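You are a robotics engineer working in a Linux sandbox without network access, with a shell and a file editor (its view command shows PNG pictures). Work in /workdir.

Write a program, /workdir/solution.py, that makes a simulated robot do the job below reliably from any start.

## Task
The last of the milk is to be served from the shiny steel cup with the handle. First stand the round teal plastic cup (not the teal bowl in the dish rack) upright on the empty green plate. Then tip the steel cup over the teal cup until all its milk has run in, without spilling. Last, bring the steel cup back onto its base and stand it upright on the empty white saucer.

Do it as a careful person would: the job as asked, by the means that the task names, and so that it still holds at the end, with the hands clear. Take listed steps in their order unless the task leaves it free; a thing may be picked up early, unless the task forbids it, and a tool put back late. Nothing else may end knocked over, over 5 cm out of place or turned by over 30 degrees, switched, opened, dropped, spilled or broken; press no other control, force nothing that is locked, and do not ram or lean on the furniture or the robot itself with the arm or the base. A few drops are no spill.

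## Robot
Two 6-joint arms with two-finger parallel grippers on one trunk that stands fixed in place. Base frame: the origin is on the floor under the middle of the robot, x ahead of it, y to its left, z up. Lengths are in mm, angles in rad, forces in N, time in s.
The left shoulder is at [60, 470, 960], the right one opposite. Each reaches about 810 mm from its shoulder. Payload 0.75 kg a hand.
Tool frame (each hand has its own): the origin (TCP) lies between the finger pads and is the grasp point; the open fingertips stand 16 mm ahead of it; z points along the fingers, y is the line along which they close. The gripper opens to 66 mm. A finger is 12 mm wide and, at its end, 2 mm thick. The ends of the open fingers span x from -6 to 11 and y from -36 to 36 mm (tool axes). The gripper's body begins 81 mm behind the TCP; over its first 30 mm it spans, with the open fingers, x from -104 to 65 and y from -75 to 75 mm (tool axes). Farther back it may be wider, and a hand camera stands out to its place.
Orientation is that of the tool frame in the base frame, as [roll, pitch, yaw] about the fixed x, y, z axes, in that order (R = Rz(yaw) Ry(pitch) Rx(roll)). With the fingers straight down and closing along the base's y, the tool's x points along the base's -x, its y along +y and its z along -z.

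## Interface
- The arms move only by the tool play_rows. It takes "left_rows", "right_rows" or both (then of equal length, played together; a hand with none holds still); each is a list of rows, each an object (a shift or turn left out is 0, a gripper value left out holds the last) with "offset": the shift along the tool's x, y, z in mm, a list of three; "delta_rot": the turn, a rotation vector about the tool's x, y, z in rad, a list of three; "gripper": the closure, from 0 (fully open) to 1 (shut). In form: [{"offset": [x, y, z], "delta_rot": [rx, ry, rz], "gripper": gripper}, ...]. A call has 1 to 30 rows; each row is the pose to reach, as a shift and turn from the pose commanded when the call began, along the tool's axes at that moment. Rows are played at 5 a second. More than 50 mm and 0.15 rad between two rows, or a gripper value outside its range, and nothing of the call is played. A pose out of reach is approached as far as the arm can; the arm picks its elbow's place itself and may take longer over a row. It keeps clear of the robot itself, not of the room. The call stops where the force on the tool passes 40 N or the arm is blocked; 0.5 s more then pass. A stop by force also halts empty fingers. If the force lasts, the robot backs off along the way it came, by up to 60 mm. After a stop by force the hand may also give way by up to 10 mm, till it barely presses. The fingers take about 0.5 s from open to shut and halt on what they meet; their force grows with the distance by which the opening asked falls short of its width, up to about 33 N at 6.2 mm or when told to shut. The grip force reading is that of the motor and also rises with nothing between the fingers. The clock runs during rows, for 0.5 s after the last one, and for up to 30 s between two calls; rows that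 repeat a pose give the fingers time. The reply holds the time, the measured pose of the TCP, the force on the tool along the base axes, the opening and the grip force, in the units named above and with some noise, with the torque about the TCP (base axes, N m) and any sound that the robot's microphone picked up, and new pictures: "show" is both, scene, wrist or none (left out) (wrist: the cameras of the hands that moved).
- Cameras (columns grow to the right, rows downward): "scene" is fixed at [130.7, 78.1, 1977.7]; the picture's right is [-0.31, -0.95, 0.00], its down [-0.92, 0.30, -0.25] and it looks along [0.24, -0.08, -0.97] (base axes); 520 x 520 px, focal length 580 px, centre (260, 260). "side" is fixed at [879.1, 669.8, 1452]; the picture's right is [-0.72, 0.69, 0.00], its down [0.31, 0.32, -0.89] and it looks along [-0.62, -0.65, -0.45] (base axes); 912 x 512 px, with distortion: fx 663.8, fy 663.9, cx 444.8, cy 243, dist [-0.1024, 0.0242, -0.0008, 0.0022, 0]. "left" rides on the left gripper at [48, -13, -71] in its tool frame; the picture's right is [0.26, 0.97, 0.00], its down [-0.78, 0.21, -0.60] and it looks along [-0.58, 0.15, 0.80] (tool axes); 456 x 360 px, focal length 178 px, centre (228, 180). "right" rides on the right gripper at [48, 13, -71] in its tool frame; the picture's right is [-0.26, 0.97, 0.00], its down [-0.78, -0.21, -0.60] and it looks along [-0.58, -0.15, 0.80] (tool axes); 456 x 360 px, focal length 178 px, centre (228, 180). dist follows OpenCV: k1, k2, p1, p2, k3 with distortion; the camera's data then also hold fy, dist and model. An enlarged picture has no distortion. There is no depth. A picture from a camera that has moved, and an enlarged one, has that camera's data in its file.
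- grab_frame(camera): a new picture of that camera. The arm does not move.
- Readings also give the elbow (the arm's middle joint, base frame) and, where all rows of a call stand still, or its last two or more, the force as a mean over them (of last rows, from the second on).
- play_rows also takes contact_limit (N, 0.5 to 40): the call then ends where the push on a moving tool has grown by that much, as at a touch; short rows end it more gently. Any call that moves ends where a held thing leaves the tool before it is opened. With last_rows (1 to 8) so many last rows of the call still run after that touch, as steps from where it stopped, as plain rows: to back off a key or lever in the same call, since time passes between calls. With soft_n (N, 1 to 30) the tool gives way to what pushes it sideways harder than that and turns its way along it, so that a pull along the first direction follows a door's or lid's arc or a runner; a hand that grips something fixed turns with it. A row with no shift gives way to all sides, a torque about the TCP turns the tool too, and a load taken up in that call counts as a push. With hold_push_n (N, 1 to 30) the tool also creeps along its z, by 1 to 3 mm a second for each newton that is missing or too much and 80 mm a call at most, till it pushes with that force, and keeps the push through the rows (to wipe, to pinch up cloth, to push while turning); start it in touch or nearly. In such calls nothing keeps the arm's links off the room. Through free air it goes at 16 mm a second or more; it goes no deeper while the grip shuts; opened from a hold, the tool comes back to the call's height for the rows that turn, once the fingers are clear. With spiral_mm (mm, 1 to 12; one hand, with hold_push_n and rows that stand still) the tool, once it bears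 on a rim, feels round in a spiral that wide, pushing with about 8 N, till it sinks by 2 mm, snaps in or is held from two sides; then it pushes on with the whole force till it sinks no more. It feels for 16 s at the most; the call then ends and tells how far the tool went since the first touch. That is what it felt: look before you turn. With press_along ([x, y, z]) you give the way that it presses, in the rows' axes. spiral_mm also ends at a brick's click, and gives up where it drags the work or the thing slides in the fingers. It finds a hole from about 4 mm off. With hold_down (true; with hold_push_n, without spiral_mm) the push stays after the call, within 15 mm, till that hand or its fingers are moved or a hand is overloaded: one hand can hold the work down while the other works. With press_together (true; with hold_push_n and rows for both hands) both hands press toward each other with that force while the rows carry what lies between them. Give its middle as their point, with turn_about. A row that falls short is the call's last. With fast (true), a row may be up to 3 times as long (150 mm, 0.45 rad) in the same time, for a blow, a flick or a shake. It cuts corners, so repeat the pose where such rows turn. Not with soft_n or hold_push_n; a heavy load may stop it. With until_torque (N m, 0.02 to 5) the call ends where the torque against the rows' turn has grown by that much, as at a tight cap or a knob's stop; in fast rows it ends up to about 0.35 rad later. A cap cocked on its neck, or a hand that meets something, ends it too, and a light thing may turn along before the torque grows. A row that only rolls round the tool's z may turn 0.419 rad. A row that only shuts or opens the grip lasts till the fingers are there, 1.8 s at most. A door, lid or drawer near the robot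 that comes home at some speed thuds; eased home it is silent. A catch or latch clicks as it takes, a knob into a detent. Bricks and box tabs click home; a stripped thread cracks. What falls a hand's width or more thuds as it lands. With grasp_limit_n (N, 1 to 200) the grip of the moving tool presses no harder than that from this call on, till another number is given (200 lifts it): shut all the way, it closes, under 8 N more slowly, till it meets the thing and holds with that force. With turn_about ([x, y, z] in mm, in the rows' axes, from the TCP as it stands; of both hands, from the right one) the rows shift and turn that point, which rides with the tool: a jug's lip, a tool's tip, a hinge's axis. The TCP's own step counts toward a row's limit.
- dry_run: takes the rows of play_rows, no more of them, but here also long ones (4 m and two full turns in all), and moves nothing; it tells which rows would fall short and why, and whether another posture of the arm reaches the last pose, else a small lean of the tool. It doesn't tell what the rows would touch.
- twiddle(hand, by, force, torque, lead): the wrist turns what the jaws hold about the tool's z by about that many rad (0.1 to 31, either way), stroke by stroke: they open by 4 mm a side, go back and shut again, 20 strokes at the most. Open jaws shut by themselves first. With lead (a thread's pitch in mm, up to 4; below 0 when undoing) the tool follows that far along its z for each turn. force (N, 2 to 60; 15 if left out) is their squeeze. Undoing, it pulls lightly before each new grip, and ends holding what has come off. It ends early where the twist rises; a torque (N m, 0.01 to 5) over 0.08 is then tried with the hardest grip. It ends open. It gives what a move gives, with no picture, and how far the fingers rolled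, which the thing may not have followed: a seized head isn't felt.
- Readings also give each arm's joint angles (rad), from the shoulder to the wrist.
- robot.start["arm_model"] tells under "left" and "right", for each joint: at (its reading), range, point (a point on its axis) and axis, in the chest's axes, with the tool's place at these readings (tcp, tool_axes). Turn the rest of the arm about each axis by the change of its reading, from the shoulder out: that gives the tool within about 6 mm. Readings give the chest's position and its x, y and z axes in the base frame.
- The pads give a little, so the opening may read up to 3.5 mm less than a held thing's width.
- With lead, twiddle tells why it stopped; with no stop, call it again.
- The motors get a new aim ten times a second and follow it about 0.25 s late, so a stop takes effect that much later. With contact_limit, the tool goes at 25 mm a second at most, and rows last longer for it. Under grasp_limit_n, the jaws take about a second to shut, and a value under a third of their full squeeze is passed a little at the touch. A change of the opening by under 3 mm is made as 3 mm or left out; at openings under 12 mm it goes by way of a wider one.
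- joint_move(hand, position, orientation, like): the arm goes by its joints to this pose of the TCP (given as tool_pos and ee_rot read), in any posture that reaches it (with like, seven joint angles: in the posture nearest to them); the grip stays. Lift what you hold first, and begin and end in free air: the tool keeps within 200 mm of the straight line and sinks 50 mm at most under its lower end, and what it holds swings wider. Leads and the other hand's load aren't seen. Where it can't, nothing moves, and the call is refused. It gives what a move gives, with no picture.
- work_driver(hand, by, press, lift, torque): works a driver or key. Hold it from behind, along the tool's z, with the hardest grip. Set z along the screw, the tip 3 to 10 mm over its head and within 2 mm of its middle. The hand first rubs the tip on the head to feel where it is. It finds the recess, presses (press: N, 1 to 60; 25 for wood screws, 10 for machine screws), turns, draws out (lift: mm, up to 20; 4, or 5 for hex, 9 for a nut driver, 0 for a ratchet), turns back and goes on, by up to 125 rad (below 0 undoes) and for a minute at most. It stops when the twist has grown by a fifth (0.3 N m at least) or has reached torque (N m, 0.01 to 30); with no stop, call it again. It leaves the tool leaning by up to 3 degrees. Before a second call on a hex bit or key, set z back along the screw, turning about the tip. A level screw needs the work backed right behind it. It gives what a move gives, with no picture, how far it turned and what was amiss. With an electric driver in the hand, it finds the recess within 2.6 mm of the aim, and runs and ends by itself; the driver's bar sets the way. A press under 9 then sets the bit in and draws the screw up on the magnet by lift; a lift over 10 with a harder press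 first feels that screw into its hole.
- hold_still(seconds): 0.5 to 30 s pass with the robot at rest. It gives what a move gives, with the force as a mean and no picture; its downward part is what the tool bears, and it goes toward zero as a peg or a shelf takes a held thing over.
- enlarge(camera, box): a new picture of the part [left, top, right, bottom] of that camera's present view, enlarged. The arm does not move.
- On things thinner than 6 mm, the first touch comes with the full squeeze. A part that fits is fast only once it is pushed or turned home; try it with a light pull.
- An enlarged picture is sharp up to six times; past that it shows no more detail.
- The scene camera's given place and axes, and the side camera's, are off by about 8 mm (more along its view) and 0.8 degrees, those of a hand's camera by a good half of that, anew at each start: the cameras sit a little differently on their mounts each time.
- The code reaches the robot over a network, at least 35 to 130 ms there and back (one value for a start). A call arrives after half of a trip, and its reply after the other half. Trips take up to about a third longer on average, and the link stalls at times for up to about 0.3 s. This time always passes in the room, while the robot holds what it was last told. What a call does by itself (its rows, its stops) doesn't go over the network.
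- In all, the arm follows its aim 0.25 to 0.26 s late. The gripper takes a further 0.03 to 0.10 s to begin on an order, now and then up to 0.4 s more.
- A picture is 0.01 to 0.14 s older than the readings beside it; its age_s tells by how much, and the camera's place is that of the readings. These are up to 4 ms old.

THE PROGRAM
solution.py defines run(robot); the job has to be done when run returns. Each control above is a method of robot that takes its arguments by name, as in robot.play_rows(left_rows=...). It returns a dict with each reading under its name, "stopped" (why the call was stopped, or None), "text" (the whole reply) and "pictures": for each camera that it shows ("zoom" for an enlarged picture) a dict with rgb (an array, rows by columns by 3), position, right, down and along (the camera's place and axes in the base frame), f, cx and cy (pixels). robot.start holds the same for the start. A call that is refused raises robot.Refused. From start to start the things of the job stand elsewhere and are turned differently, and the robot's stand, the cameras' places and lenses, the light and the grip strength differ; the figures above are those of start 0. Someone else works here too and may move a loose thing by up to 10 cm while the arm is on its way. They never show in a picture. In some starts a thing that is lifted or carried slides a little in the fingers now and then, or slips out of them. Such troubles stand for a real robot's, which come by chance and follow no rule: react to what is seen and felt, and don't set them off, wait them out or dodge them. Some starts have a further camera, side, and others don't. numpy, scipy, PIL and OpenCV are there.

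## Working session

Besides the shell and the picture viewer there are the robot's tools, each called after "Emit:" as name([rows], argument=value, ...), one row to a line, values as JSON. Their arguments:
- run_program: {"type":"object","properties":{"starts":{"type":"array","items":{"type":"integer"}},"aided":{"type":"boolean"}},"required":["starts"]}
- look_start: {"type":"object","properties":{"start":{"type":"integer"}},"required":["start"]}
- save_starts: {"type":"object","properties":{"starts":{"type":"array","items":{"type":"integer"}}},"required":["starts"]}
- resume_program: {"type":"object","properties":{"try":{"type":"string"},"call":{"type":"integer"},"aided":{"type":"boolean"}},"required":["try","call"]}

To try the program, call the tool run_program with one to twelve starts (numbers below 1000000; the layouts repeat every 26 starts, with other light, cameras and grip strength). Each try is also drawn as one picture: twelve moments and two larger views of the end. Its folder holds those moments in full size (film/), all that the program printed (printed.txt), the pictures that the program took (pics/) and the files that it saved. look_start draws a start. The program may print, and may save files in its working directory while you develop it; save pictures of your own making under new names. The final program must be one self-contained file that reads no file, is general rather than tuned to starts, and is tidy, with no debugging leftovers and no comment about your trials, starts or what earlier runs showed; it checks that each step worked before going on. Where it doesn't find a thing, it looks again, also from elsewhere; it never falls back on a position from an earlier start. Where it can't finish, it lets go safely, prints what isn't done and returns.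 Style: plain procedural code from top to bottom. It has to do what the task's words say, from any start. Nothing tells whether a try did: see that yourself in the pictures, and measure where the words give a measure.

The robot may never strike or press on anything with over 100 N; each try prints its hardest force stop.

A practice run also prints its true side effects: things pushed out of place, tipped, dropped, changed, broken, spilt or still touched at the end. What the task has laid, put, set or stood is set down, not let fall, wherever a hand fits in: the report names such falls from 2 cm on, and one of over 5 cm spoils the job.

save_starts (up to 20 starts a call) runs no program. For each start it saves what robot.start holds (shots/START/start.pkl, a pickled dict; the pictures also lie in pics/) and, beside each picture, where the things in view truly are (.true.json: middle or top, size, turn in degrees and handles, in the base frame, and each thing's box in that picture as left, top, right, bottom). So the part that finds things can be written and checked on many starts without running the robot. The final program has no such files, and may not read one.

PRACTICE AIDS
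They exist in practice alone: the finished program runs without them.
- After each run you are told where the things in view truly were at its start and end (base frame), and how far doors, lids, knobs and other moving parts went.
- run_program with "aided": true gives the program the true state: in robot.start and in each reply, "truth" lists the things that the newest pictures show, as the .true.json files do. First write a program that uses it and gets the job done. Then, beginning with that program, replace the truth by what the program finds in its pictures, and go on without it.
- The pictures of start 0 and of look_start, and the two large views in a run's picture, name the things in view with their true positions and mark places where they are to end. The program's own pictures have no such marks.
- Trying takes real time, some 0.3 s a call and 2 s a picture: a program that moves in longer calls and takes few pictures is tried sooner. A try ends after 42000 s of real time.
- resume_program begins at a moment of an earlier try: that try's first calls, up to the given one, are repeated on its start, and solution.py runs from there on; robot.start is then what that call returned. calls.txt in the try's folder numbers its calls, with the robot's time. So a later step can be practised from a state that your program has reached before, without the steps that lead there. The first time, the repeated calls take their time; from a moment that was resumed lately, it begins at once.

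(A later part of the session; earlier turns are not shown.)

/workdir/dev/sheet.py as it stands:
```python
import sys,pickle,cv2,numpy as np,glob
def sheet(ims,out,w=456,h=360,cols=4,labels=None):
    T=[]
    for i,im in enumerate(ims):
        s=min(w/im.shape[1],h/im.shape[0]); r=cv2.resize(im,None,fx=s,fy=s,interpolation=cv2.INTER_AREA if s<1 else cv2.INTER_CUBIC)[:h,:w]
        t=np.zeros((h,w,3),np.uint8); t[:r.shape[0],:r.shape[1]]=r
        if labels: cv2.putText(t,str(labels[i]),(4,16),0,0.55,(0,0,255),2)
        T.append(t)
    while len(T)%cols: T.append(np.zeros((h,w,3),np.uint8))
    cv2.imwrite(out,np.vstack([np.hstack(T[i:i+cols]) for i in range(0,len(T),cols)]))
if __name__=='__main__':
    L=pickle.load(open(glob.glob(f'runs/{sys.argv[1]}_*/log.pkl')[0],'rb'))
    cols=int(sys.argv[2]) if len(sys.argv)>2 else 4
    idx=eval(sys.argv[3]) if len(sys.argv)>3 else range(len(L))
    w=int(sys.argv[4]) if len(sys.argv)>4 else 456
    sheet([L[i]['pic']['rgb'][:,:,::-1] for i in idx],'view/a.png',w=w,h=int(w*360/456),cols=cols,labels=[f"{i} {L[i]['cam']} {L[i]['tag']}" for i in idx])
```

Emit:
run_program(starts=[170,171,174,162,160,165,260006,260002], aided=true)

```text
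start 170: the program ran to its end; ended at 244 s after 162 calls; force stops 0; side effects: none; picture: runs/087_start170/film.png
truly, at the start (base frame, mm): plastic cup middle [536.0, -124.0, 925.0], turned 157.0 degrees; bread plate middle [351.0, -10.0, 911.0], turned -84.0 degrees; milk pot middle [546.0, 83.0, 942.0], turned -113.0 degrees; saucer middle [341.0, 324.0, 911.0], turned 177.0 degrees; wiping cloth middle [564.0, 450.0, 901.0], its own corners [[516.0, 551.0, 901.0], [514.0, 353.0, 901.0], [519.0, 350.0, 903.0], [517.0, 549.0, 904.0]], 53% lying open; milk jug middle [657.0, 440.0, 960.0], turned 0.0 degrees; strawberry middle [625.0, 614.0, 917.0], turned -91.0 degrees; fruit dish middle [640.0, 610.0, 921.0], turned -90.0 degrees
truly, at the end (base frame, mm): plastic cup middle [351.0, -8.0, 934.0], turned -165.0 degrees; bread plate middle [351.0, -10.0, 911.0], turned -84.0 degrees; milk pot middle [329.0, 322.0, 953.0], turned -40.0 degrees; saucer middle [344.0, 321.0, 911.0], turned 177.0 degrees; wiping cloth middle [564.0, 450.0, 901.0], its own corners [[516.0, 551.0, 901.0], [514.0, 353.0, 901.0], [519.0, 350.0, 903.0], [517.0, 549.0, 904.0]], 53% lying open; milk jug middle [657.0, 440.0, 960.0], turned 0.0 degrees; strawberry middle [625.0, 614.0, 917.0], turned -91.0 degrees; fruit dish middle [640.0, 610.0, 921.0], turned -90.0 degrees
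Done: the milk is in the teal cup on the green plate, and the steel cup stands on the saucer.

start 171: the program ran to its end; ended at 243 s after 154 calls; force stops 0; side effects: none; picture: runs/087_start171/film.png
truly, at the start (base frame, mm): plastic cup middle [615.0, -86.0, 925.0], turned 89.0 degrees; bread plate middle [343.0, -60.0, 911.0], turned -5.0 degrees; milk pot middle [533.0, 119.0, 942.0], turned -3.0 degrees; saucer middle [323.0, 237.0, 911.0], turned -94.0 degrees
truly, at the end (base frame, mm): plastic cup middle [345.0, -59.0, 934.0], turned 121.0 degrees; bread plate middle [343.0, -60.0, 911.0], turned -5.0 degrees; milk pot middle [312.0, 243.0, 951.0], turned -41.0 degrees; saucer middle [323.0, 237.0, 911.0], turned -94.0 degrees; wiping cloth middle [564.0, 350.0, 901.0], its own corners [[516.0, 451.0, 901.0], [514.0, 253.0, 901.0], [519.0, 250.0, 903.0], [517.0, 449.0, 904.0]], 53% lying open; fruit dish middle [640.0, 510.0, 921.0], turned -90.0 degrees; milk jug middle [657.0, 340.0, 960.0], turned 0.0 degrees
Done: the milk is in the teal cup on the green plate, and the steel cup stands on the saucer.

start 174: the program ran to its end; ended at 255 s after 171 calls; force stops 0; side effects: none; picture: runs/087_start174/film.png
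truly, at the start (base frame, mm): plastic cup middle [597.0, -234.0, 925.0], turned -13.0 degrees; bread plate middle [371.0, -68.0, 911.0], turned -12.0 degrees; milk pot middle [607.0, 130.0, 942.0], turned 41.0 degrees; saucer middle [368.0, 294.0, 911.0], turned 12.0 degrees; wiping cloth middle [564.0, 350.0, 901.0], its own corners [[516.0, 451.0, 901.0], [514.0, 253.0, 901.0], [519.0, 250.0, 903.0], [517.0, 449.0, 904.0]], 53% lying open; strawberry middle [625.0, 514.0, 917.0], turned -91.0 degrees; fruit dish middle [640.0, 510.0, 921.0], turned -90.0 degrees; strawberry middle [657.0, 510.0, 920.0], turned -90.0 degrees; pestle middle [620.0, 680.0, 970.0], turned -90.0 degrees; milk jug middle [657.0, 340.0, 960.0], turned 0.0 degrees
truly, at the end (base frame, mm): plastic cup middle [375.0, -66.0, 934.0], turned 13.0 degrees; bread plate middle [371.0, -68.0, 911.0], turned -12.0 degrees; milk pot middle [351.0, 290.0, 951.0], turned -3.0 degrees; saucer middle [368.0, 294.0, 911.0], turned 13.0 degrees; wiping cloth middle [564.0, 350.0, 901.0], its own corners [[516.0, 451.0, 901.0], [514.0, 253.0, 901.0], [519.0, 250.0, 903.0], [517.0, 449.0, 904.0]], 53% lying open; strawberry middle [625.0, 514.0, 917.0], turned -91.0 degrees; fruit dish middle [640.0, 510.0, 921.0], turned -90.0 degrees; strawberry middle [657.0, 510.0, 920.0], turned -90.0 degrees; pestle middle [620.0, 680.0, 970.0], turned -90.0 degrees; milk jug middle [657.0, 340.0, 960.0], turned 0.0 degrees
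Done: the milk is in the teal cup on the green plate, and the steel cup stands on the saucer.

start 162: the program ran to its end; ended at 240 s after 156 calls; force stops 0; side effects: none; picture: runs/087_start162/film.png
truly, at the start (base frame, mm): plastic cup middle [614.0, -17.0, 925.0], turned 148.0 degrees; bread plate middle [348.0, -22.0, 911.0], turned 73.0 degrees; milk pot middle [519.0, 192.0, 942.0], turned -91.0 degrees; saucer middle [322.0, 193.0, 911.0], turned -108.0 degrees; balm tin middle [445.0, 116.0, 1589.0], turned -90.0 degrees
truly, at the end (base frame, mm): plastic cup middle [347.0, -18.0, 934.0], turned -169.0 degrees; bread plate middle [348.0, -22.0, 911.0], turned 73.0 degrees; milk pot middle [316.0, 202.0, 951.0], turned -66.0 degrees; saucer middle [322.0, 193.0, 911.0], turned -108.0 degrees; wiping cloth middle [564.0, 450.0, 901.0], its own corners [[516.0, 551.0, 901.0], [514.0, 353.0, 901.0], [519.0, 350.0, 903.0], [517.0, 549.0, 904.0]], 53% lying open; milk jug middle [657.0, 440.0, 960.0], turned 0.0 degrees; fruit dish middle [640.0, 610.0, 921.0], turned -90.0 degrees
Done: the milk is in the teal cup on the green plate, and the steel cup stands on the saucer.

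start 160: the program ran to its end; ended at 245 s after 169 calls; force stops 0; side effects: none; picture: runs/087_start160/film.png
truly, at the start (base frame, mm): plastic cup middle [612.0, -278.0, 925.0], turned 14.0 degrees; bread plate middle [378.0, -281.0, 911.0], turned 88.0 degrees; milk pot middle [568.0, -36.0, 942.0], turned 22.0 degrees; saucer middle [417.0, 153.0, 911.0], turned -23.0 degrees; pestle middle [620.0, 580.0, 970.0], turned -90.0 degrees; strawberry middle [625.0, 414.0, 917.0], turned -91.0 degrees; fruit dish middle [640.0, 410.0, 921.0], turned -90.0 degrees; wiping cloth middle [564.0, 250.0, 901.0], its own corners [[516.0, 351.0, 901.0], [514.0, 153.0, 901.0], [519.0, 150.0, 903.0], [517.0, 349.0, 904.0]], 53% lying open
truly, at the end (base frame, mm): plastic cup middle [377.0, -268.0, 934.0], turned 31.0 degrees; bread plate middle [378.0, -281.0, 911.0], turned 88.0 degrees; milk pot middle [402.0, 158.0, 951.0], turned 5.0 degrees; saucer middle [417.0, 153.0, 911.0], turned -23.0 degrees; pestle middle [620.0, 580.0, 970.0], turned -90.0 degrees; strawberry middle [625.0, 414.0, 917.0], turned -91.0 degrees; fruit dish middle [640.0, 410.0, 921.0], turned -90.0 degrees; wiping cloth middle [564.0, 250.0, 901.0], its own corners [[516.0, 351.0, 901.0], [514.0, 153.0, 901.0], [519.0, 150.0, 903.0], [517.0, 349.0, 904.0]], 53% lying open; strawberry middle [657.0, 410.0, 920.0], turned -90.0 degrees
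truly, parts that move: blender dial turns from 0 (shut) to 120 (open) degrees: 0 at the start, 0 to 0 on the way, 0 at the end
Done: the milk is in the teal cup on the green plate, and the steel cup stands on the saucer.

start 165: the program ran to its end; ended at 245 s after 158 calls; force stops 0; side effects: none; picture: runs/087_start165/film.png
truly, at the start (base frame, mm): plastic cup middle [674.0, -377.0, 925.0], turned 57.0 degrees; bread plate middle [343.0, -263.0, 911.0], turned 175.0 degrees; milk pot middle [598.0, -198.0, 942.0], turned -15.0 degrees; saucer middle [329.0, 49.0, 911.0], turned 17.0 degrees; pestle middle [620.0, 480.0, 970.0], turned -90.0 degrees; dried chilli middle [560.0, 630.0, 906.0], turned -90.0 degrees; dried chilli middle [595.0, 629.0, 904.0], turned -80.0 degrees; balm tin middle [445.0, -184.0, 1589.0], turned -90.0 degrees
truly, at the end (base frame, mm): plastic cup middle [348.0, -265.0, 934.0], turned 91.0 degrees; bread plate middle [343.0, -263.0, 911.0], turned 175.0 degrees; milk pot middle [314.0, 45.0, 951.0], turned 23.0 degrees; saucer middle [329.0, 49.0, 911.0], turned 17.0 degrees; pestle middle [620.0, 480.0, 970.0], turned -90.0 degrees; dried chilli middle [560.0, 630.0, 906.0], turned -90.0 degrees; dried chilli middle [595.0, 629.0, 904.0], turned -80.0 degrees; strawberry middle [625.0, 313.0, 917.0], turned -91.0 degrees; fruit dish middle [640.0, 310.0, 921.0], turned -90.0 degrees
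truly, parts that move: cutlery unit top drawer slides from 0 (shut) to 576 (open) mm: 0 at the start, 0 to 0 on the way, 0 at the end
Done: the milk is in the teal cup on the green plate, and the steel cup stands on the saucer.

start 260006: the program ran to its end; ended at 238 s after 154 calls; force stops 0; side effects: none; picture: runs/087_start260006/film.png
truly, at the start (base frame, mm): plastic cup middle [614.0, -17.0, 925.0], turned 148.0 degrees; bread plate middle [348.0, -22.0, 911.0], turned 73.0 degrees; milk pot middle [519.0, 192.0, 942.0], turned -91.0 degrees; saucer middle [322.0, 193.0, 911.0], turned -108.0 degrees
truly, at the end (base frame, mm): plastic cup middle [349.0, -18.0, 934.0], turned -158.0 degrees; bread plate middle [348.0, -22.0, 911.0], turned 73.0 degrees; milk pot middle [318.0, 204.0, 951.0], turned -66.0 degrees; saucer middle [322.0, 193.0, 911.0], turned -108.0 degrees; wiping cloth middle [564.0, 450.0, 901.0], its own corners [[516.0, 551.0, 901.0], [514.0, 353.0, 901.0], [519.0, 350.0, 903.0], [517.0, 549.0, 904.0]], 53% lying open; milk jug middle [657.0, 440.0, 960.0], turned 0.0 degrees; fruit dish middle [640.0, 610.0, 921.0], turned -90.0 degrees
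Done: the milk is in the teal cup on the green plate, and the steel cup stands on the saucer.

start 260002: the program ran to its end; ended at 310 s after 205 calls; force stops 0; side effects: none; picture: runs/087_start260002/film.png
truly, at the start (base frame, mm): plastic cup middle [613.0, -105.0, 925.0], turned 4.0 degrees; bread plate middle [434.0, -158.0, 911.0], turned 86.0 degrees; milk pot middle [582.0, 72.0, 942.0], turned 153.0 degrees; saucer middle [335.0, 157.0, 911.0], turned -21.0 degrees; wiping cloth middle [564.0, 350.0, 901.0], its own corners [[516.0, 451.0, 901.0], [514.0, 253.0, 901.0], [519.0, 250.0, 903.0], [517.0, 449.0, 904.0]], 53% lying open; strawberry middle [625.0, 514.0, 917.0], turned -91.0 degrees; fruit dish middle [640.0, 510.0, 921.0], turned -90.0 degrees; strawberry middle [657.0, 510.0, 920.0], turned -90.0 degrees; pestle middle [620.0, 680.0, 970.0], turned -90.0 degrees; milk jug middle [657.0, 340.0, 960.0], turned 0.0 degrees
truly, at the end (base frame, mm): plastic cup middle [437.0, -157.0, 934.0], turned 20.0 degrees; bread plate middle [434.0, -158.0, 911.0], turned 86.0 degrees; milk pot middle [344.0, 145.0, 951.0], turned 123.0 degrees; saucer middle [335.0, 157.0, 911.0], turned -21.0 degrees; wiping cloth middle [564.0, 350.0, 901.0], its own corners [[516.0, 451.0, 901.0], [514.0, 253.0, 901.0], [519.0, 250.0, 903.0], [517.0, 449.0, 904.0]], 53% lying open; strawberry middle [625.0, 514.0, 917.0], turned -91.0 degrees; fruit dish middle [640.0, 510.0, 921.0], turned -90.0 degrees; strawberry middle [657.0, 510.0, 920.0], turned -90.0 degrees; pestle middle [620.0, 680.0, 970.0], turned -90.0 degrees; milk jug middle [657.0, 340.0, 960.0], turned 0.0 degrees
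Done: the milk is in the teal cup on the green plate, and the steel cup stands on the saucer.
```

```bash
cd /workdir && ls && ls dev | head -100 && export OMP_NUM_THREADS=1 PYTHONPATH=$PYTHONPATH:dev && python3 dev/aim.py 087; diff dev/p1.py dev/p1_c12.py; diff dev/p2.py dev/p2_c12.py; diff dev/p3.py dev/p3_c12.py
```

```text
dev
pics
runs
shots
solution.py
start0
view
aim.py
aim2.py
bench.pkl
bench.py
bench_make.py
brief.sh
c1.py
c2.py
c3.py
c4.py
c5.py
c6.py
dbg.py
drops.py
e1.py
e10.py
e2.py
e3.py
e4.py
e40.py
e41.py
e5.py
e6.py
e7.py
e8.py
e80.py
e9.py
ends.py
exp.py
h1.py
h2.py
h3.py
inside.py
kin.py
lay.py
mk.sh
mkpour.py
mot.py
off.py
old
p1.py
p1_c10.py
p1_c11.py
p1_c12.py
p1_c3.py
p1_c4.py
p1_c5.py
p1_c6.py
p1_c7.py
p1_c8.py
p1_c9.py
p2.py
p2_c10.py
p2_c11.py
p2_c12.py
p2_c3.py
p2_c4.py
p2_c5.py
p2_c6.py
p2_c7.py
p2_c8.py
p2_c9.py
p3.py
p3_c10.py
p3_c11.py
p3_c12.py
p3_c3.py
p3_c4.py
p3_c5.py
p3_c6.py
p3_c7.py
p3_c8.py
p3_c9.py
plates.py
pours.py
pp.py
prog.py
prog_c11.py
prog_c12.py
reach.py
rel.py
sheet.py
show.py
sides.py
sim.py
simh.py
simq.py
slips.py
solution_keep.py
sub.py
t1.py
t10.py
t11.py
t12.py
t128.py
t128b.py
t13.py
t14.py
t15.py
t16.py
087_start160    21   -7   6  49 |  -12   6  24 |   -4   8  13 |   -4   4  19 cam -51
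087_start162    43   -1  13  55 |    3  13  28 |    0   6  14 |    1  -0  15 cam 16
087_start165     7   -4   5  50 |   -7   9  19 |  -12   7  14 |   -5   5  18 cam -26
087_start170   171    3   2  50 |    5   9  28 |    3   3  25 |    3   5  33 cam 35
087_start171    29   -2   3  53 |   -3   6  25 |   -1  11  15 |   -4   3  19 cam -7
087_start174   190   -2   2  49 |   -3   5  22 |   -1   1  24 |   -5   0  34 cam -1
087_start260002     0    1   5  50 |    9   7  27 |    9   6  14 |   -1   2  17 cam 56
087_start260006    17    1  12  56 |    0   9  31 |    1   6  13 |   -1   2  18 cam 15
087 median area 25.0 mean 60.0 [array([-1.,  6., 51.]), array([-1.,  8., 26.]), array([-1.,  6., 16.]), array([-2.,  3., 21.])]
76c76
< LIP, LIP_AHEAD = np.array([-29.0, 0, 85]), -3.0
---
> LIP, LIP_AHEAD = np.array([-29.0, 0, 85]), 6.0
```

```bash
cd /workdir && export OMP_NUM_THREADS=1 PYTHONPATH=$PYTHONPATH:dev && cat dev/aim2.py; cat dev/plates.py; cat dev/mk.sh
```

```text
import sys,glob,pickle,cv2,numpy as np
from prog import *
from aim import aims
from sheet import sheet
ims=[];lab=[]
for p in sys.argv[1:]:
  for d in sorted(glob.glob(f'runs/{p}_*')):
    L=pickle.load(open(d+'/log.pkl','rb'))
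    G=[e for e in L if e.get('tag')=='guide' and e['kind']=='pot' and 75<tilt_of(e['T'])<112]
    if not G: continue
    e=G[-1]; ahead=unit(np.cross(UP,e['T'][:3,1])); side=np.cross(UP,ahead); side*=np.sign((np.array(e['pic']['position'])-e['T'][:3,3])@side)
    P=[e for e in L if e['kind']=='plate' and e['cam']=='scene'][-1]; pic=P['pic']; im=cv2.imdecode(pic['rgb'],1)
    g=np.arange(-105,105,0.8); pts=P['T'][:3,3]+16*UP+g[None,:,None]*side-g[:,None,None]*ahead
    ims.append(sample(im,project(pic,pts))[:,:,::-1].copy()); o=aims(d)
    lab.append(d[5:8]+' '+d.split('start')[1]+' '+' '.join(f"{o[k][0]:.0f},{o[k][1]:.0f},{o[k][2]:.0f}" for k in (102,) if k in o))
sheet(ims,'view/a.png',w=220,h=220,cols=8,labels=lab)
import sys, glob, cv2, numpy as np
from sheet import sheet
ims=[];lab=[]
for d in sorted(sum((glob.glob(f'runs/{p}_*') for p in sys.argv[1:]), [])):
    fs=sorted(glob.glob(d+'/pics/*zoom*.png'))
    best=None
    for f in fs[-7:]:
        im=cv2.imread(f).astype(int); g=((im[...,1]>1.2*im[...,2])&(im[...,1]>1.2*im[...,0]))
        h,w=g.shape
        ys,xs=np.nonzero(g)
        if len(ys)>500 and ys.min()>2 and xs.min()>2 and ys.max()<h-3 and xs.max()<w-3 and (best is None or g.mean()>best[0]): best=(g.mean(),f,(ys.min(),ys.max(),xs.min(),xs.max()))
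    if best is None: print('none',d); continue
    y0,y1,x0,x1=best[2]
    ims.append(cv2.imread(best[1])[max(y0-25,0):y1+25,max(x0-25,0):x1+25]); lab.append(d[5:])
sheet(ims,'view/a.png',w=390,h=390,cols=4,labels=lab)
#!/bin/bash
# usage: mk.sh PEEK VERBOSE
cd /workdir
cat dev/p1.py dev/p2.py dev/p3.py > dev/prog.py
( cat dev/prog.py; echo; echo "_PEEK=${1:-0}; _VERBOSE=${2:-0}"; cat dev/wrap.py ) > solution.py
python3 -c "import ast;ast.parse(open('solution.py').read())"
```

```bash
cd /workdir && export OMP_NUM_THREADS=1 PYTHONPATH=$PYTHONPATH:dev && python3 dev/aim2.py 087 085 | tail -3; cp view/a.png view/b.png; python3 dev/aim.py 083 084 085 | grep median; python3 dev/plates.py 087
```

```text
083 median area 51.0 mean 68.0 [array([ 7.,  5., 51.]), array([ 6.,  3., 27.]), array([ 6.,  6., 17.]), array([ 5.,  4., 24.])]
084 median area 21.0 mean 44.0 [array([ 5.,  4., 51.]), array([ 5.,  3., 23.]), array([ 3.,  3., 12.]), array([ 4.,  3., 22.])]
085 median area 28.0 mean 52.0 [array([ 6.,  4., 53.]), array([ 6.,  3., 24.]), array([ 7.,  2., 12.]), array([ 5.,  1., 20.])]
```

View /workdir/view/b.png

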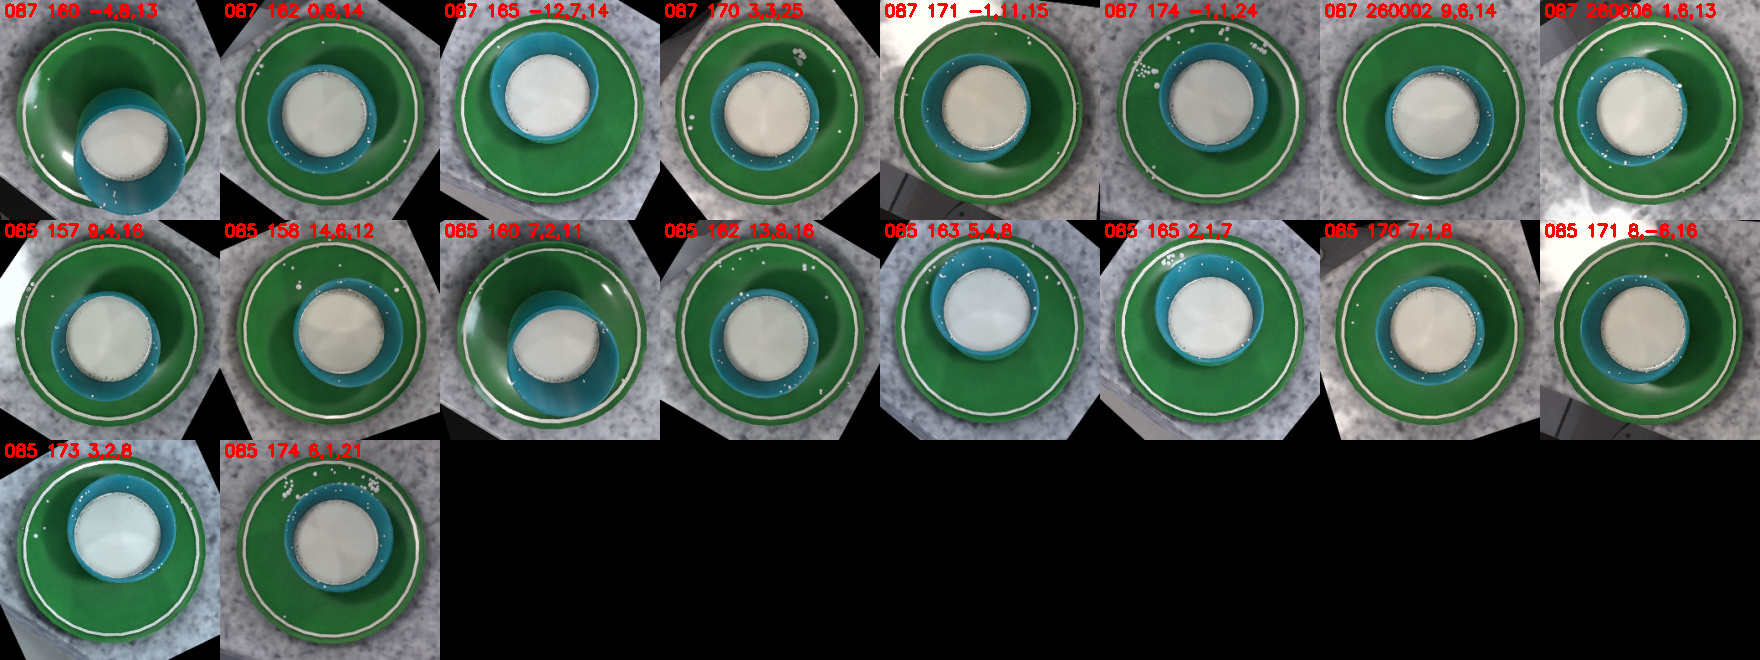

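View /workdir/view/a.png

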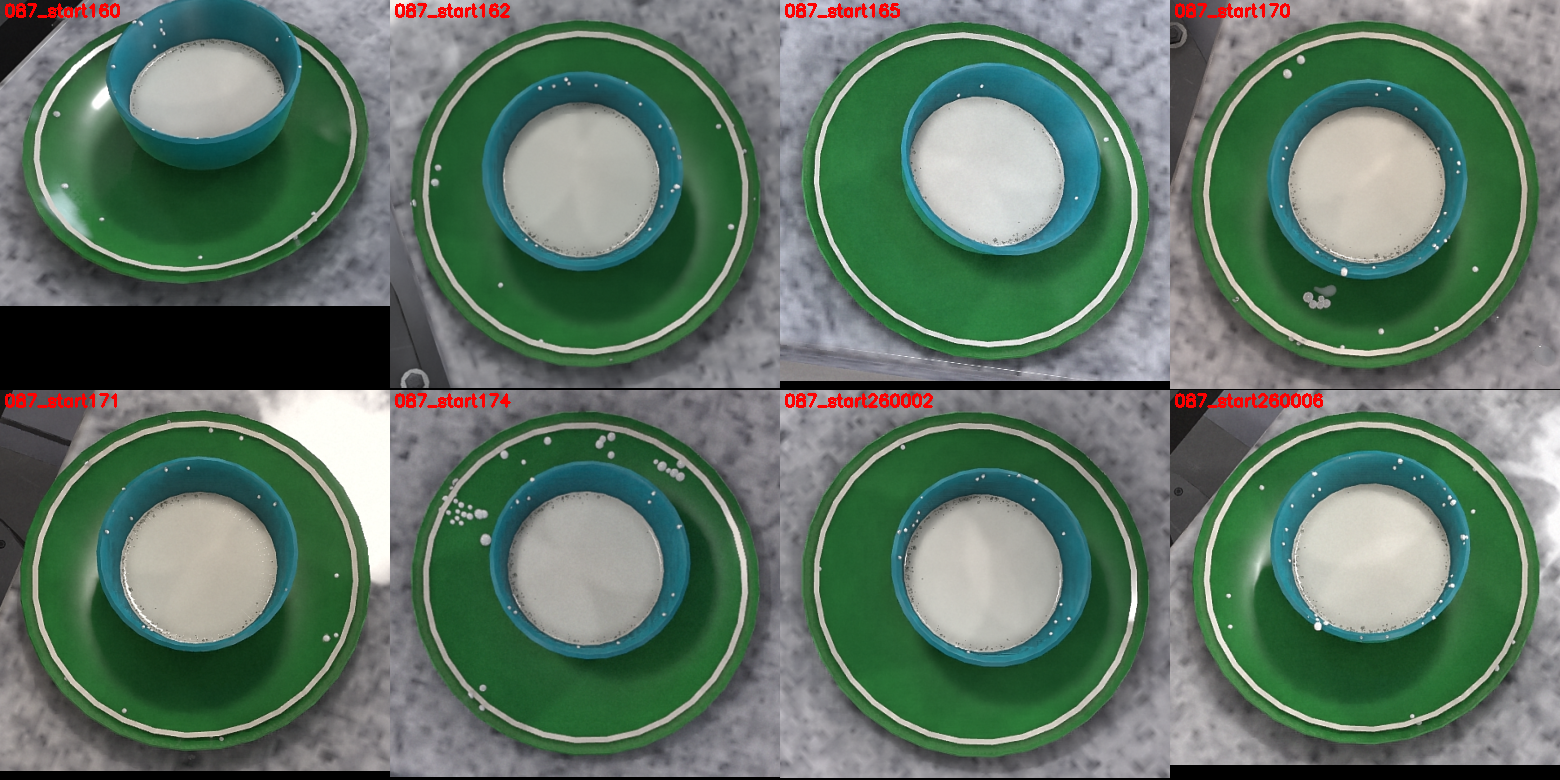

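```bash
cd /workdir && wc dev/p1.py dev/p2.py dev/p3.py && grep -n "LIP_AHEAD" dev/p?.py dev/wrap.py dev/sim*.py dev/aim*.py; cat dev/p1.py
```

```text
  391  2527 16875 dev/p1.py
  427  2902 21804 dev/p2.py
  708  4376 33276 dev/p3.py
 1526  9805 71955 total
dev/p1.py:76:LIP, LIP_AHEAD = np.array([-29.0, 0, 85]), -3.0
dev/p3.py:123:    place = cup + LIP_AHEAD * np.cross(UP, T[:3, 1]) - at(T, LIP)
"""Serves the last of the milk.

The teal cup is carried by its rim to the green plate. The steel cup (the "pot") is turned, if need be, till its
handle is at hand, and taken with one finger through the handle. It is carried leaning forward, in balance under the
fingers and well short of where the milk would run, emptied low over the teal cup and stood upright on the saucer.
Things are found by fitting their outlines to pictures, and the free hand's camera guides the working hand.
After each step, and after anything that goes wrong, the hands are cleared and the next step follows from a new look.
Poses are 4 x 4 matrices in mm and rad. A grasp is the tool's pose in the axes of the thing that it holds.
"""
import cv2
import numpy as np
from scipy.spatial.transform import Rotation

X, Y, UP = np.eye(3)
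OTHER = {"left": "right", "right": "left"}
SIDE = {"left": 1, "right": -1}

# The arms: waist, shoulder, elbow, forearm roll, wrist pitch, wrist roll. The wrist is never let come straight.
SHOULDER = {"left": np.array([60.0, 470.0, 960.0]), "right": np.array([60.0, -470.0, 960.0])}
UPPER_ARM, FOREARM, HAND, CRANK = 305.94, 300.0, 200.0, 0.1974
LOWEST = np.array([-1.65, -1.1, 0.52, -2.85, 0.2, -2.9])
HIGHEST = np.array([1.65, 1.15, 2.55, 2.85, 2.05, 2.9])
# The shoulder lifts the pot only while its burden, the mean reach of all the weight that it bears, is under this.
STRENGTH = 460.0
# Balls (x, y, z, radius; tool axes) that enclose the gripper behind its fingers, and one finger's corners.
GRIPPER = np.array([[0, y, -98, 26] for y in (-52, -26, 0, 26, 52)]
                   + [[-82, 0, -112, 32], [-45, 0, -118, 22], [48, 13, -80, 17], [48, -13, -80, 17],
                      [0, 0, -140, 36], [0, 0, -172, 34], [0, 0, -200, 40]], float)
FINGER = np.array([[8, 0, 16], [-3, 0, 16], [8, 2, 16], [-3, 2, 16], [19, 6, -43], [19, 25, -43],
                   [-28, 25, -56], [-28, 7, -56], [26, 7, -56], [26, 27, -56]], float)

# Heights: the counter, a dish's well over it, a carried thing's foot, and what is added for a thing that hangs askew.
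COUNTER, WELL, LIFT, SAG = 900.0, 10.0, 32.0, 30.0
# The most that a carried thing rises in one row, so that it neither jerks nor sloshes.
RISE = 1.6
# The forward tilts at which the pot may be carried by its handle. At the first it hangs in balance.
HANGS = (0.87, 0.65, 0)
WORK_AREA = np.array([[270.0, -500.0], [780.0, 450.0]])
# The bearings along which a thing may be moved to a better place.
SLIDES = np.radians(np.arange(80, 281, 25))

# The things. outline: (radius, height) of the wall; rings: (radius, height, sign of the edge); paint: the mix of
# red, green and blue in which the thing stands out; sign: 0 where it may be lighter or darker than what is round it;
# sure: the least quality of a fit; inset: where its colour is checked; size: the radius of a ball that holds it.
SHAPES = {
    "cup": {"outline": [(23.5, 0), (43.5, 24), (48.8, 51)], "rings": [(46.0, 51, 1)], "oval": 1.026,
            "paint": (-0.7, 0, 0.6), "sign": 1, "sure": 0.6, "inset": 0.92, "size": 58},
    "plate": {"outline": [(60, 9), (90, 21), (89.5, 23)], "rings": [(80.3, 22, 1), (84.4, 23, -1)], "oval": 1.0,
              "paint": (-0.5, 1, -0.5), "sign": 1, "sure": 0.36, "inset": 0.75, "size": 92},
    "saucer": {"outline": [(45, 9), (70, 21), (69.5, 23)], "rings": [(65.2, 22.5, -1), (63.0, 22, 1)], "oval": 1.0,
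               "paint": (0.5, 0.5, 0), "sign": 1, "sure": 0.4, "inset": 0.82, "size": 72},
    "pot": {"outline": [(37, 0), (42, 39), (30, 85)], "rings": [(30, 85, 0), (28.3, 85, -1)], "oval": 1.0,
            "paint": (0.33, 0.34, 0.33), "sign": 0, "sure": 0.5, "inset": 0.85, "size": 88},
}
NAMES = {"cup": "teal cup", "plate": "green plate", "saucer": "white saucer", "pot": "steel cup"}
# How far a cup may stand from the middle of its dish.
LEEWAY = {"cup": 30.0, "pot": 18.0}
HANDLE = np.array([[31, 0, 78], [73.8, 0, 71.7], [69.2, 0, 34.5], [39, 0, 22.5]])
HANDLE_RADIUS = 3.8
# The fingers' faces spread toward the palm, so the deeper the handle lies between them, the further they shut:
# the opening on a handle that lies well, its change for each mm of depth, and the opening on nothing.
SEATED, SPREAD, EMPTY = 5.5, 0.17, 0.8
# How the fingers go through the handle: their swing off square, and their pitch, to pour and only to turn the pot.
SWINGS = (-0.36, -0.23, -0.1, 0.03, 0.16)
POURING_PITCH, TURNING_PITCHES = 0.33, (0.36, 0.48, 0.62, 0.85)
# Rim grips: the hand's slant along the wall (degrees); the fingertips' depth, radius and lead; what the grip costs.
RIM_GRIPS = {"cup": [(0, 22, 47, 0, 0), (15, 20, 47, 6, 0.05), (30, 18, 46.5, 11, 0.2), (40, 17, 45.5, 16, 0.4),
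                     (50, 16, 44, 23, 0.6), (58, 15, 38.5, 35, 0.8)],
             "pot": [(0, 22, 28, 0, 0), (15, 20, 28, 6, 0.05), (27, 18, 26, 12, 0.25), (36, 15, 25, 16, 0.8),
                     (44, 12, 24, 20, 2.5), (51, 9, 24, 20, 5)]}
# The small turns about its three axes from which a thing's fit is begun.
SHAKES = np.array([[0, 0, 0], [1, 1, 1], [-1, -1, -1], [0, 0, 0], [1, -1, 1], [-1, 1, -1],
                   [-1, -1, 1], [1, 1, -1], [-1, 1, 1], [1, -1, -1], [0, 0, 0]])

# Pouring. Stages: the pot's tilt (degrees), its gap over the cup's rim, and the rows that it takes to get there.
LIP, LIP_AHEAD = np.array([-29.0, 0, 85]), -3.0
POUR = [(50, 38, 0), (52, 24, 6), (58, 12, 6), (66, 8, 7), (86, 7, 12), (102, 8, 10), (121, 18, 12)]

# What is known of the robot and of the job so far, and the pose in which each thing was last seen.
state = {}
world = {}


class Trouble(Exception):
    """A step did not work out."""


class Stopped(Trouble):
    """A move was cut short."""


# ---------------------------------------------------------------- poses

def unit(v):
    return v / np.linalg.norm(v)


def shift(v):
    T = np.eye(4)
    T[:3, 3] = v
    return T


def turn(v):
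    T = np.eye(4)
    T[:3, :3] = cv2.Rodrigues(np.asarray(v, float))[0]
    return T


def turn_about(point, v):
    return shift(point) @ turn(v) @ shift(-point)


def frame(origin, z, y):
    T = shift(origin)
    z = unit(z)
    y = unit(y - z * (y @ z))
    T[:3, :3] = np.column_stack([np.cross(y, z), y, z])
    return T


def inv(T):
    return np.linalg.inv(T)


def at(T, points):
    return points @ T[:3, :3].T + T[:3, 3]


def rotation(T):
    return Rotation.from_matrix(T[:3, :3]).as_rotvec()


def bearing(v):
    return np.arctan2(v[1], v[0])


def compass(angle):
    return np.array([np.cos(angle), np.sin(angle), 0.0])


def lean(T):
    """The turn that tips the vertical onto the pose's z."""
    axis = np.cross(UP, T[:3, 2])
    return axis * np.arccos(np.clip(T[2, 2], -1, 1)) / max(np.linalg.norm(axis), 1e-9)


def tilt_of(T):
    return np.degrees(np.linalg.norm(lean(T)))


def standing(T):
    """The pose without its turn about its own axis."""
    return shift(T[:3, 3]) @ turn(lean(T))


def yaw(T):
    return bearing((turn(-lean(T)) @ T)[:3, 0])


def upright(origin, angle=0.0):
    return shift(origin) @ turn(angle * UP)


def raised(T, height):
    return shift(height * UP) @ T


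def apart(A, B):
    """The distance between two things' feet, along the counter."""
    return np.linalg.norm(A[:2, 3] - B[:2, 3])


def steps(A, B, length, angle):
    """How many steps of that length and angle lead from one pose to the other."""
    far = np.linalg.norm(B[:3, 3] - A[:3, 3]) / length
    return max(1, int(np.ceil(max(far, np.linalg.norm(rotation(inv(A) @ B)) / angle))))


def between(A, B, length, angle):
    n, spin = steps(A, B, length, angle), rotation(inv(A) @ B)
    return [shift((B[:3, 3] - A[:3, 3]) * k / n) @ A @ turn(spin * k / n) for k in range(1, n + 1)]


def pointing(heading, pitch):
    """The tool's axes with the fingers along that heading, pitched down, and the hand's camera under them."""
    return turn(heading * UP) @ turn((pitch + np.pi / 2) * Y)


# ---------------------------------------------------------------- the arms' geometry

def tool_pose(hand):
    reading = state["reading"]
    T = shift(reading[hand + "_tool_pos"])
    T[:3, :3] = Rotation.from_euler("xyz", reading[hand + "_ee_rot"]).as_matrix()
    return T


def opening_of(hand):
    return state["reading"][hand + "_opening"]


def held_pose():
    held = state["held"]
    return tool_pose(held["hand"]) @ inv(held["grasp"])


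def forward(hand, q):
    slope = q[1] + q[2] - np.pi / 2
    elbow = UPPER_ARM * np.array([np.sin(q[1] + CRANK), 0, np.cos(q[1] + CRANK)])
    wrist = upright(SHOULDER[hand], q[0]) @ shift(elbow) @ turn(slope * Y) @ shift(FOREARM * X)
    return wrist @ turn(q[3] * X) @ turn(q[4] * Y) @ turn(q[5] * X) @ shift(HAND * X) @ turn(np.pi / 2 * Y)


def inverse(hand, tool):
    wrist = tool[:3, 3] - HAND * tool[:3, 2] - SHOULDER[hand]
    d = np.clip(np.linalg.norm(wrist), 50, UPPER_ARM + FOREARM - 0.01)
    waist, rise = bearing(wrist), np.arctan2(wrist[2], np.hypot(wrist[0], wrist[1]))
    shoulder = np.pi / 2 - rise - CRANK - np.arccos((UPPER_ARM ** 2 + d * d - FOREARM ** 2) / (2 * UPPER_ARM * d))
    slope = np.arccos((FOREARM ** 2 + d * d - UPPER_ARM ** 2) / (2 * FOREARM * d)) - rise
    M = turn(-slope * Y) @ turn(-waist * UP) @ tool @ turn(-np.pi / 2 * Y)
    return np.array([waist, shoulder, slope + np.pi / 2 - shoulder, np.arctan2(M[1, 0], -M[2, 0]),
                     np.arccos(np.clip(M[0, 0], -1, 1)), np.arctan2(M[0, 1], M[0, 2])])


def slack(q):
    return np.minimum(q - LOWEST, HIGHEST - q)


def burden(hand, tool, pot):
    q = inverse(hand, tool)
    reaches = (np.array([at(tool, -HAND * UP), tool[:3, 3], pot[:3, 3]]) - SHOULDER[hand]) @ compass(q[0])
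    return 0.38 * UPPER_ARM * np.sin(q[1] + CRANK) + reaches @ [0.35, 0.15, 0.12]


def overload(hand, grip, things):
    """By how much the shoulder's burden passes its strength, at the worst of these poses of the held thing."""
    if grip["kind"] == "cup":
        return -np.inf
    return max(burden(hand, T @ grip["grasp"], T) for T in things) - state["strength"]


def balls(hand, tool, opening=24.0):
    """Middles and radii of balls that enclose the fingers, the gripper and the forearm."""
    q = inverse(hand, tool)
    fingers = [[0, s * (opening / 2 + r / 2), z, r] for s in (-1, 1) for z, r in ((8, 9), (-15, 14), (-45, 24))]
    near = np.vstack([fingers, GRIPPER])
    wrist = tool[:3, 3] - HAND * tool[:3, 2]
    elbow = SHOULDER[hand] + UPPER_ARM * (np.sin(q[1] + CRANK) * compass(q[0]) + np.cos(q[1] + CRANK) * UP)
    arm = wrist + np.linspace(0.2, 1, 5)[:, None] * (elbow - wrist)
    return np.vstack([at(tool, near[:, :3]), arm]), np.r_[near[:, 3], np.full(5, 36.0)]


def circle(radius, height, oval=1.0, n=72):
    a = np.arange(n) * 2 * np.pi / n
    return np.stack([radius * oval * np.cos(a), radius / oval * np.sin(a), np.full(n, float(height))], 1)


def skin(kind, n=72):
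    return np.vstack([circle(r, z, SHAPES[kind]["oval"], n) for r, z in SHAPES[kind]["outline"]])


def room(points, radii, skip=()):
    """How far balls stay from the things on the counter, whose places are known only roughly."""
    posts = [(T[:3, 3], SHAPES[kind]["outline"][1][0] + 12, T[2, 3] + SHAPES[kind]["outline"][-1][1])
             for kind, T in world.items() if kind not in skip]
    if "pot" in world and "handle" not in skip:
        posts += [(at(world["pot"], r * X), 9, world["pot"][2, 3] + 83) for r in (40, 55, 70)]
    least = np.inf
    for middle, radius, top in posts:
        out, over = np.linalg.norm(points[:, :2] - middle[:2], axis=1) - radius, points[:, 2] - top
        gap = np.hypot(np.maximum(out, 0), np.maximum(over, 0)) + np.minimum(np.maximum(out, over), 0)
        least = min(least, np.min(gap - radii))
    return least


def body_room(kind, T):
    """How far the cup or the pot would stay from the other things in this pose."""
    if kind == "cup":
        return room(at(T, skin("cup", 12)), 0, ("cup",))
    return room(at(T, np.vstack([skin("pot", 12), HANDLE])), 0, ("pot", "handle"))


def clearance(hand, tool, skip=(), opening=24.0):
    """How far the arm stays from the counter, the things on it and the other arm."""
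    points, radii = balls(hand, tool, opening)
    others, other_radii = balls(OTHER[hand], tool_pose(OTHER[hand]), 66.0)
    arms = np.min(np.linalg.norm(points[:, None] - others, axis=2) - radii[:, None] - other_radii) - 25
    return min(room(points, radii, skip), np.min(points[:, 2] - radii) - COUNTER, arms)


def cost(hand, tools, skip=(), opening=24.0):
    """How awkward these poses are: 0 with room to spare at every joint and all round, infinite where one can't be."""
    qs = np.array([inverse(hand, tool) for tool in tools])
    spare = slack(qs).min(0)
    if spare.min() < -0.06 or np.abs(np.diff(qs, axis=0)).max(initial=0) > 2.0:
        return np.inf
    free = min(clearance(hand, tool, skip, opening) for tool in tools)
    if free < 5:
        return np.inf
    return np.sum(np.maximum(1 - spare / 0.25, 0) ** 2) + 8 * (spare.min() < 0) + max(1 - free / 25, 0) ** 2


def cheapest(options, limit=np.inf):
    """Of (cost, choice) pairs, the one with the least cost; (infinity, None) if none stays under the limit."""
    return min((o for o in options if o[0] < limit), key=lambda o: o[0], default=(np.inf, None))


# ---------------------------------------------------------------- moving

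def play(hand, rows, **options):
    """Plays rows. A stop by force with the shoulder near its limit shows that it is weaker than was thought."""
    reply = state["reading"] = state["robot"].play_rows(**{hand + "_rows": rows}, **options)
    if reply["stopped"]:
        state["drift"][hand] = np.array([0.0, 1, 0, 0, 0, 0])
        if state["held"] and "force" in reply["stopped"] and overload(hand, state["held"], [held_pose()]) > -15:
            state["strength"] -= 10
        raise Stopped(f"the {hand} arm was stopped: {reply['stopped']}")


def order_for(hand, q):
    """What to ask for so that the joints come to q: each trails by its friction, the shoulder more when reaching."""
    reach = np.linalg.norm(forward(hand, q)[:2, 3] - SHOULDER[hand][:2])
    trail = np.radians([0.12, 0.2 + 0.0013 * reach, 0.36, 0.15, 0.18, 0.18])
    return forward(hand, q + trail * (state["drift"][hand] - [0, 1, 0, 0, 0, 0]))


def follow(hand, path):
    """Moves through a list of joint angles, five a second; each call starts anew from where the arm has got to."""
    path = list(path)
    while path:
        q = inverse(hand, tool_pose(hand))
        first = last = order_for(hand, q)
        rows = []
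        while path and len(rows) < 25:
            state["drift"][hand] = np.clip(state["drift"][hand] + (path[0] - q) / 0.002, -1, 1)
            q = path.pop(0)
            for last in between(last, order_for(hand, q), 45, 0.14):
                move = inv(first) @ last
                rows.append({"offset": move[:3, 3].tolist(), "delta_rot": rotation(move).tolist()})
        play(hand, rows[:30])


def trace(hand, tools):
    path = np.array([inverse(hand, tool) for tool in [tool_pose(hand)] + tools])
    if slack(path[1:]).min() < min(-0.12, slack(path[0]).min() - 0.03) or np.abs(np.diff(path, axis=0)).max() > 1.0:
        raise Trouble(f"the {hand} arm does not reach")
    follow(hand, path[1:])


def line(hand, tool, length=15.0, angle=0.08):
    trace(hand, between(tool_pose(hand), tool, length, angle))


def settle(hand, tool, within=2.5):
    """Takes up what the arm has fallen short by, but does not go on pushing where it makes no headway."""
    for _ in range(4):
        before = tool_pose(hand)
        if steps(before, tool, within, 0.02) == 1:
            return
        line(hand, tool, 5.0)
        if steps(before, tool_pose(hand), 1.0, 0.008) == 1:
            return


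def travel(hand, tool):
    """Takes the empty hand through free air by its joints, over the top if the direct way is not clear."""
    start, goal = inverse(hand, tool_pose(hand)), inverse(hand, tool)
    ends = min(clearance(hand, T, opening=66.0) for T in (tool_pose(hand), tool))
    options = []
    for lift in (0.0, 0.12, 0.25, 0.4):
        up = np.array([0, -lift, 0, 0, 0, 0])
        path = [start]
        for q in (start + up, goal + up, goal):
            n = int(np.ceil(np.max(np.abs(q - path[-1]) / [0.06, 0.06, 0.07, 0.14, 0.12, 0.14])))
            path += list(np.linspace(path[-1], q, n + 1)[1:])
        free = min(clearance(hand, forward(hand, q), opening=66.0) for q in path)
        options.append((lift + max(min(40, ends - 3) - free, 0), path[1:]))
    follow(hand, cheapest(options)[1])


def park(hand):
    """Takes the hand aside, out of the scene camera's way."""
    tool = shift([300, SIDE[hand] * 470, 1160]) @ pointing(0, 1.2)
    if steps(tool_pose(hand), tool, 60, 0.5) > 1:
        travel(hand, tool)


def open_to(hand, opening, **options):
    play(hand, [{"gripper": 1 - opening / 66}] * 2, **options)
```

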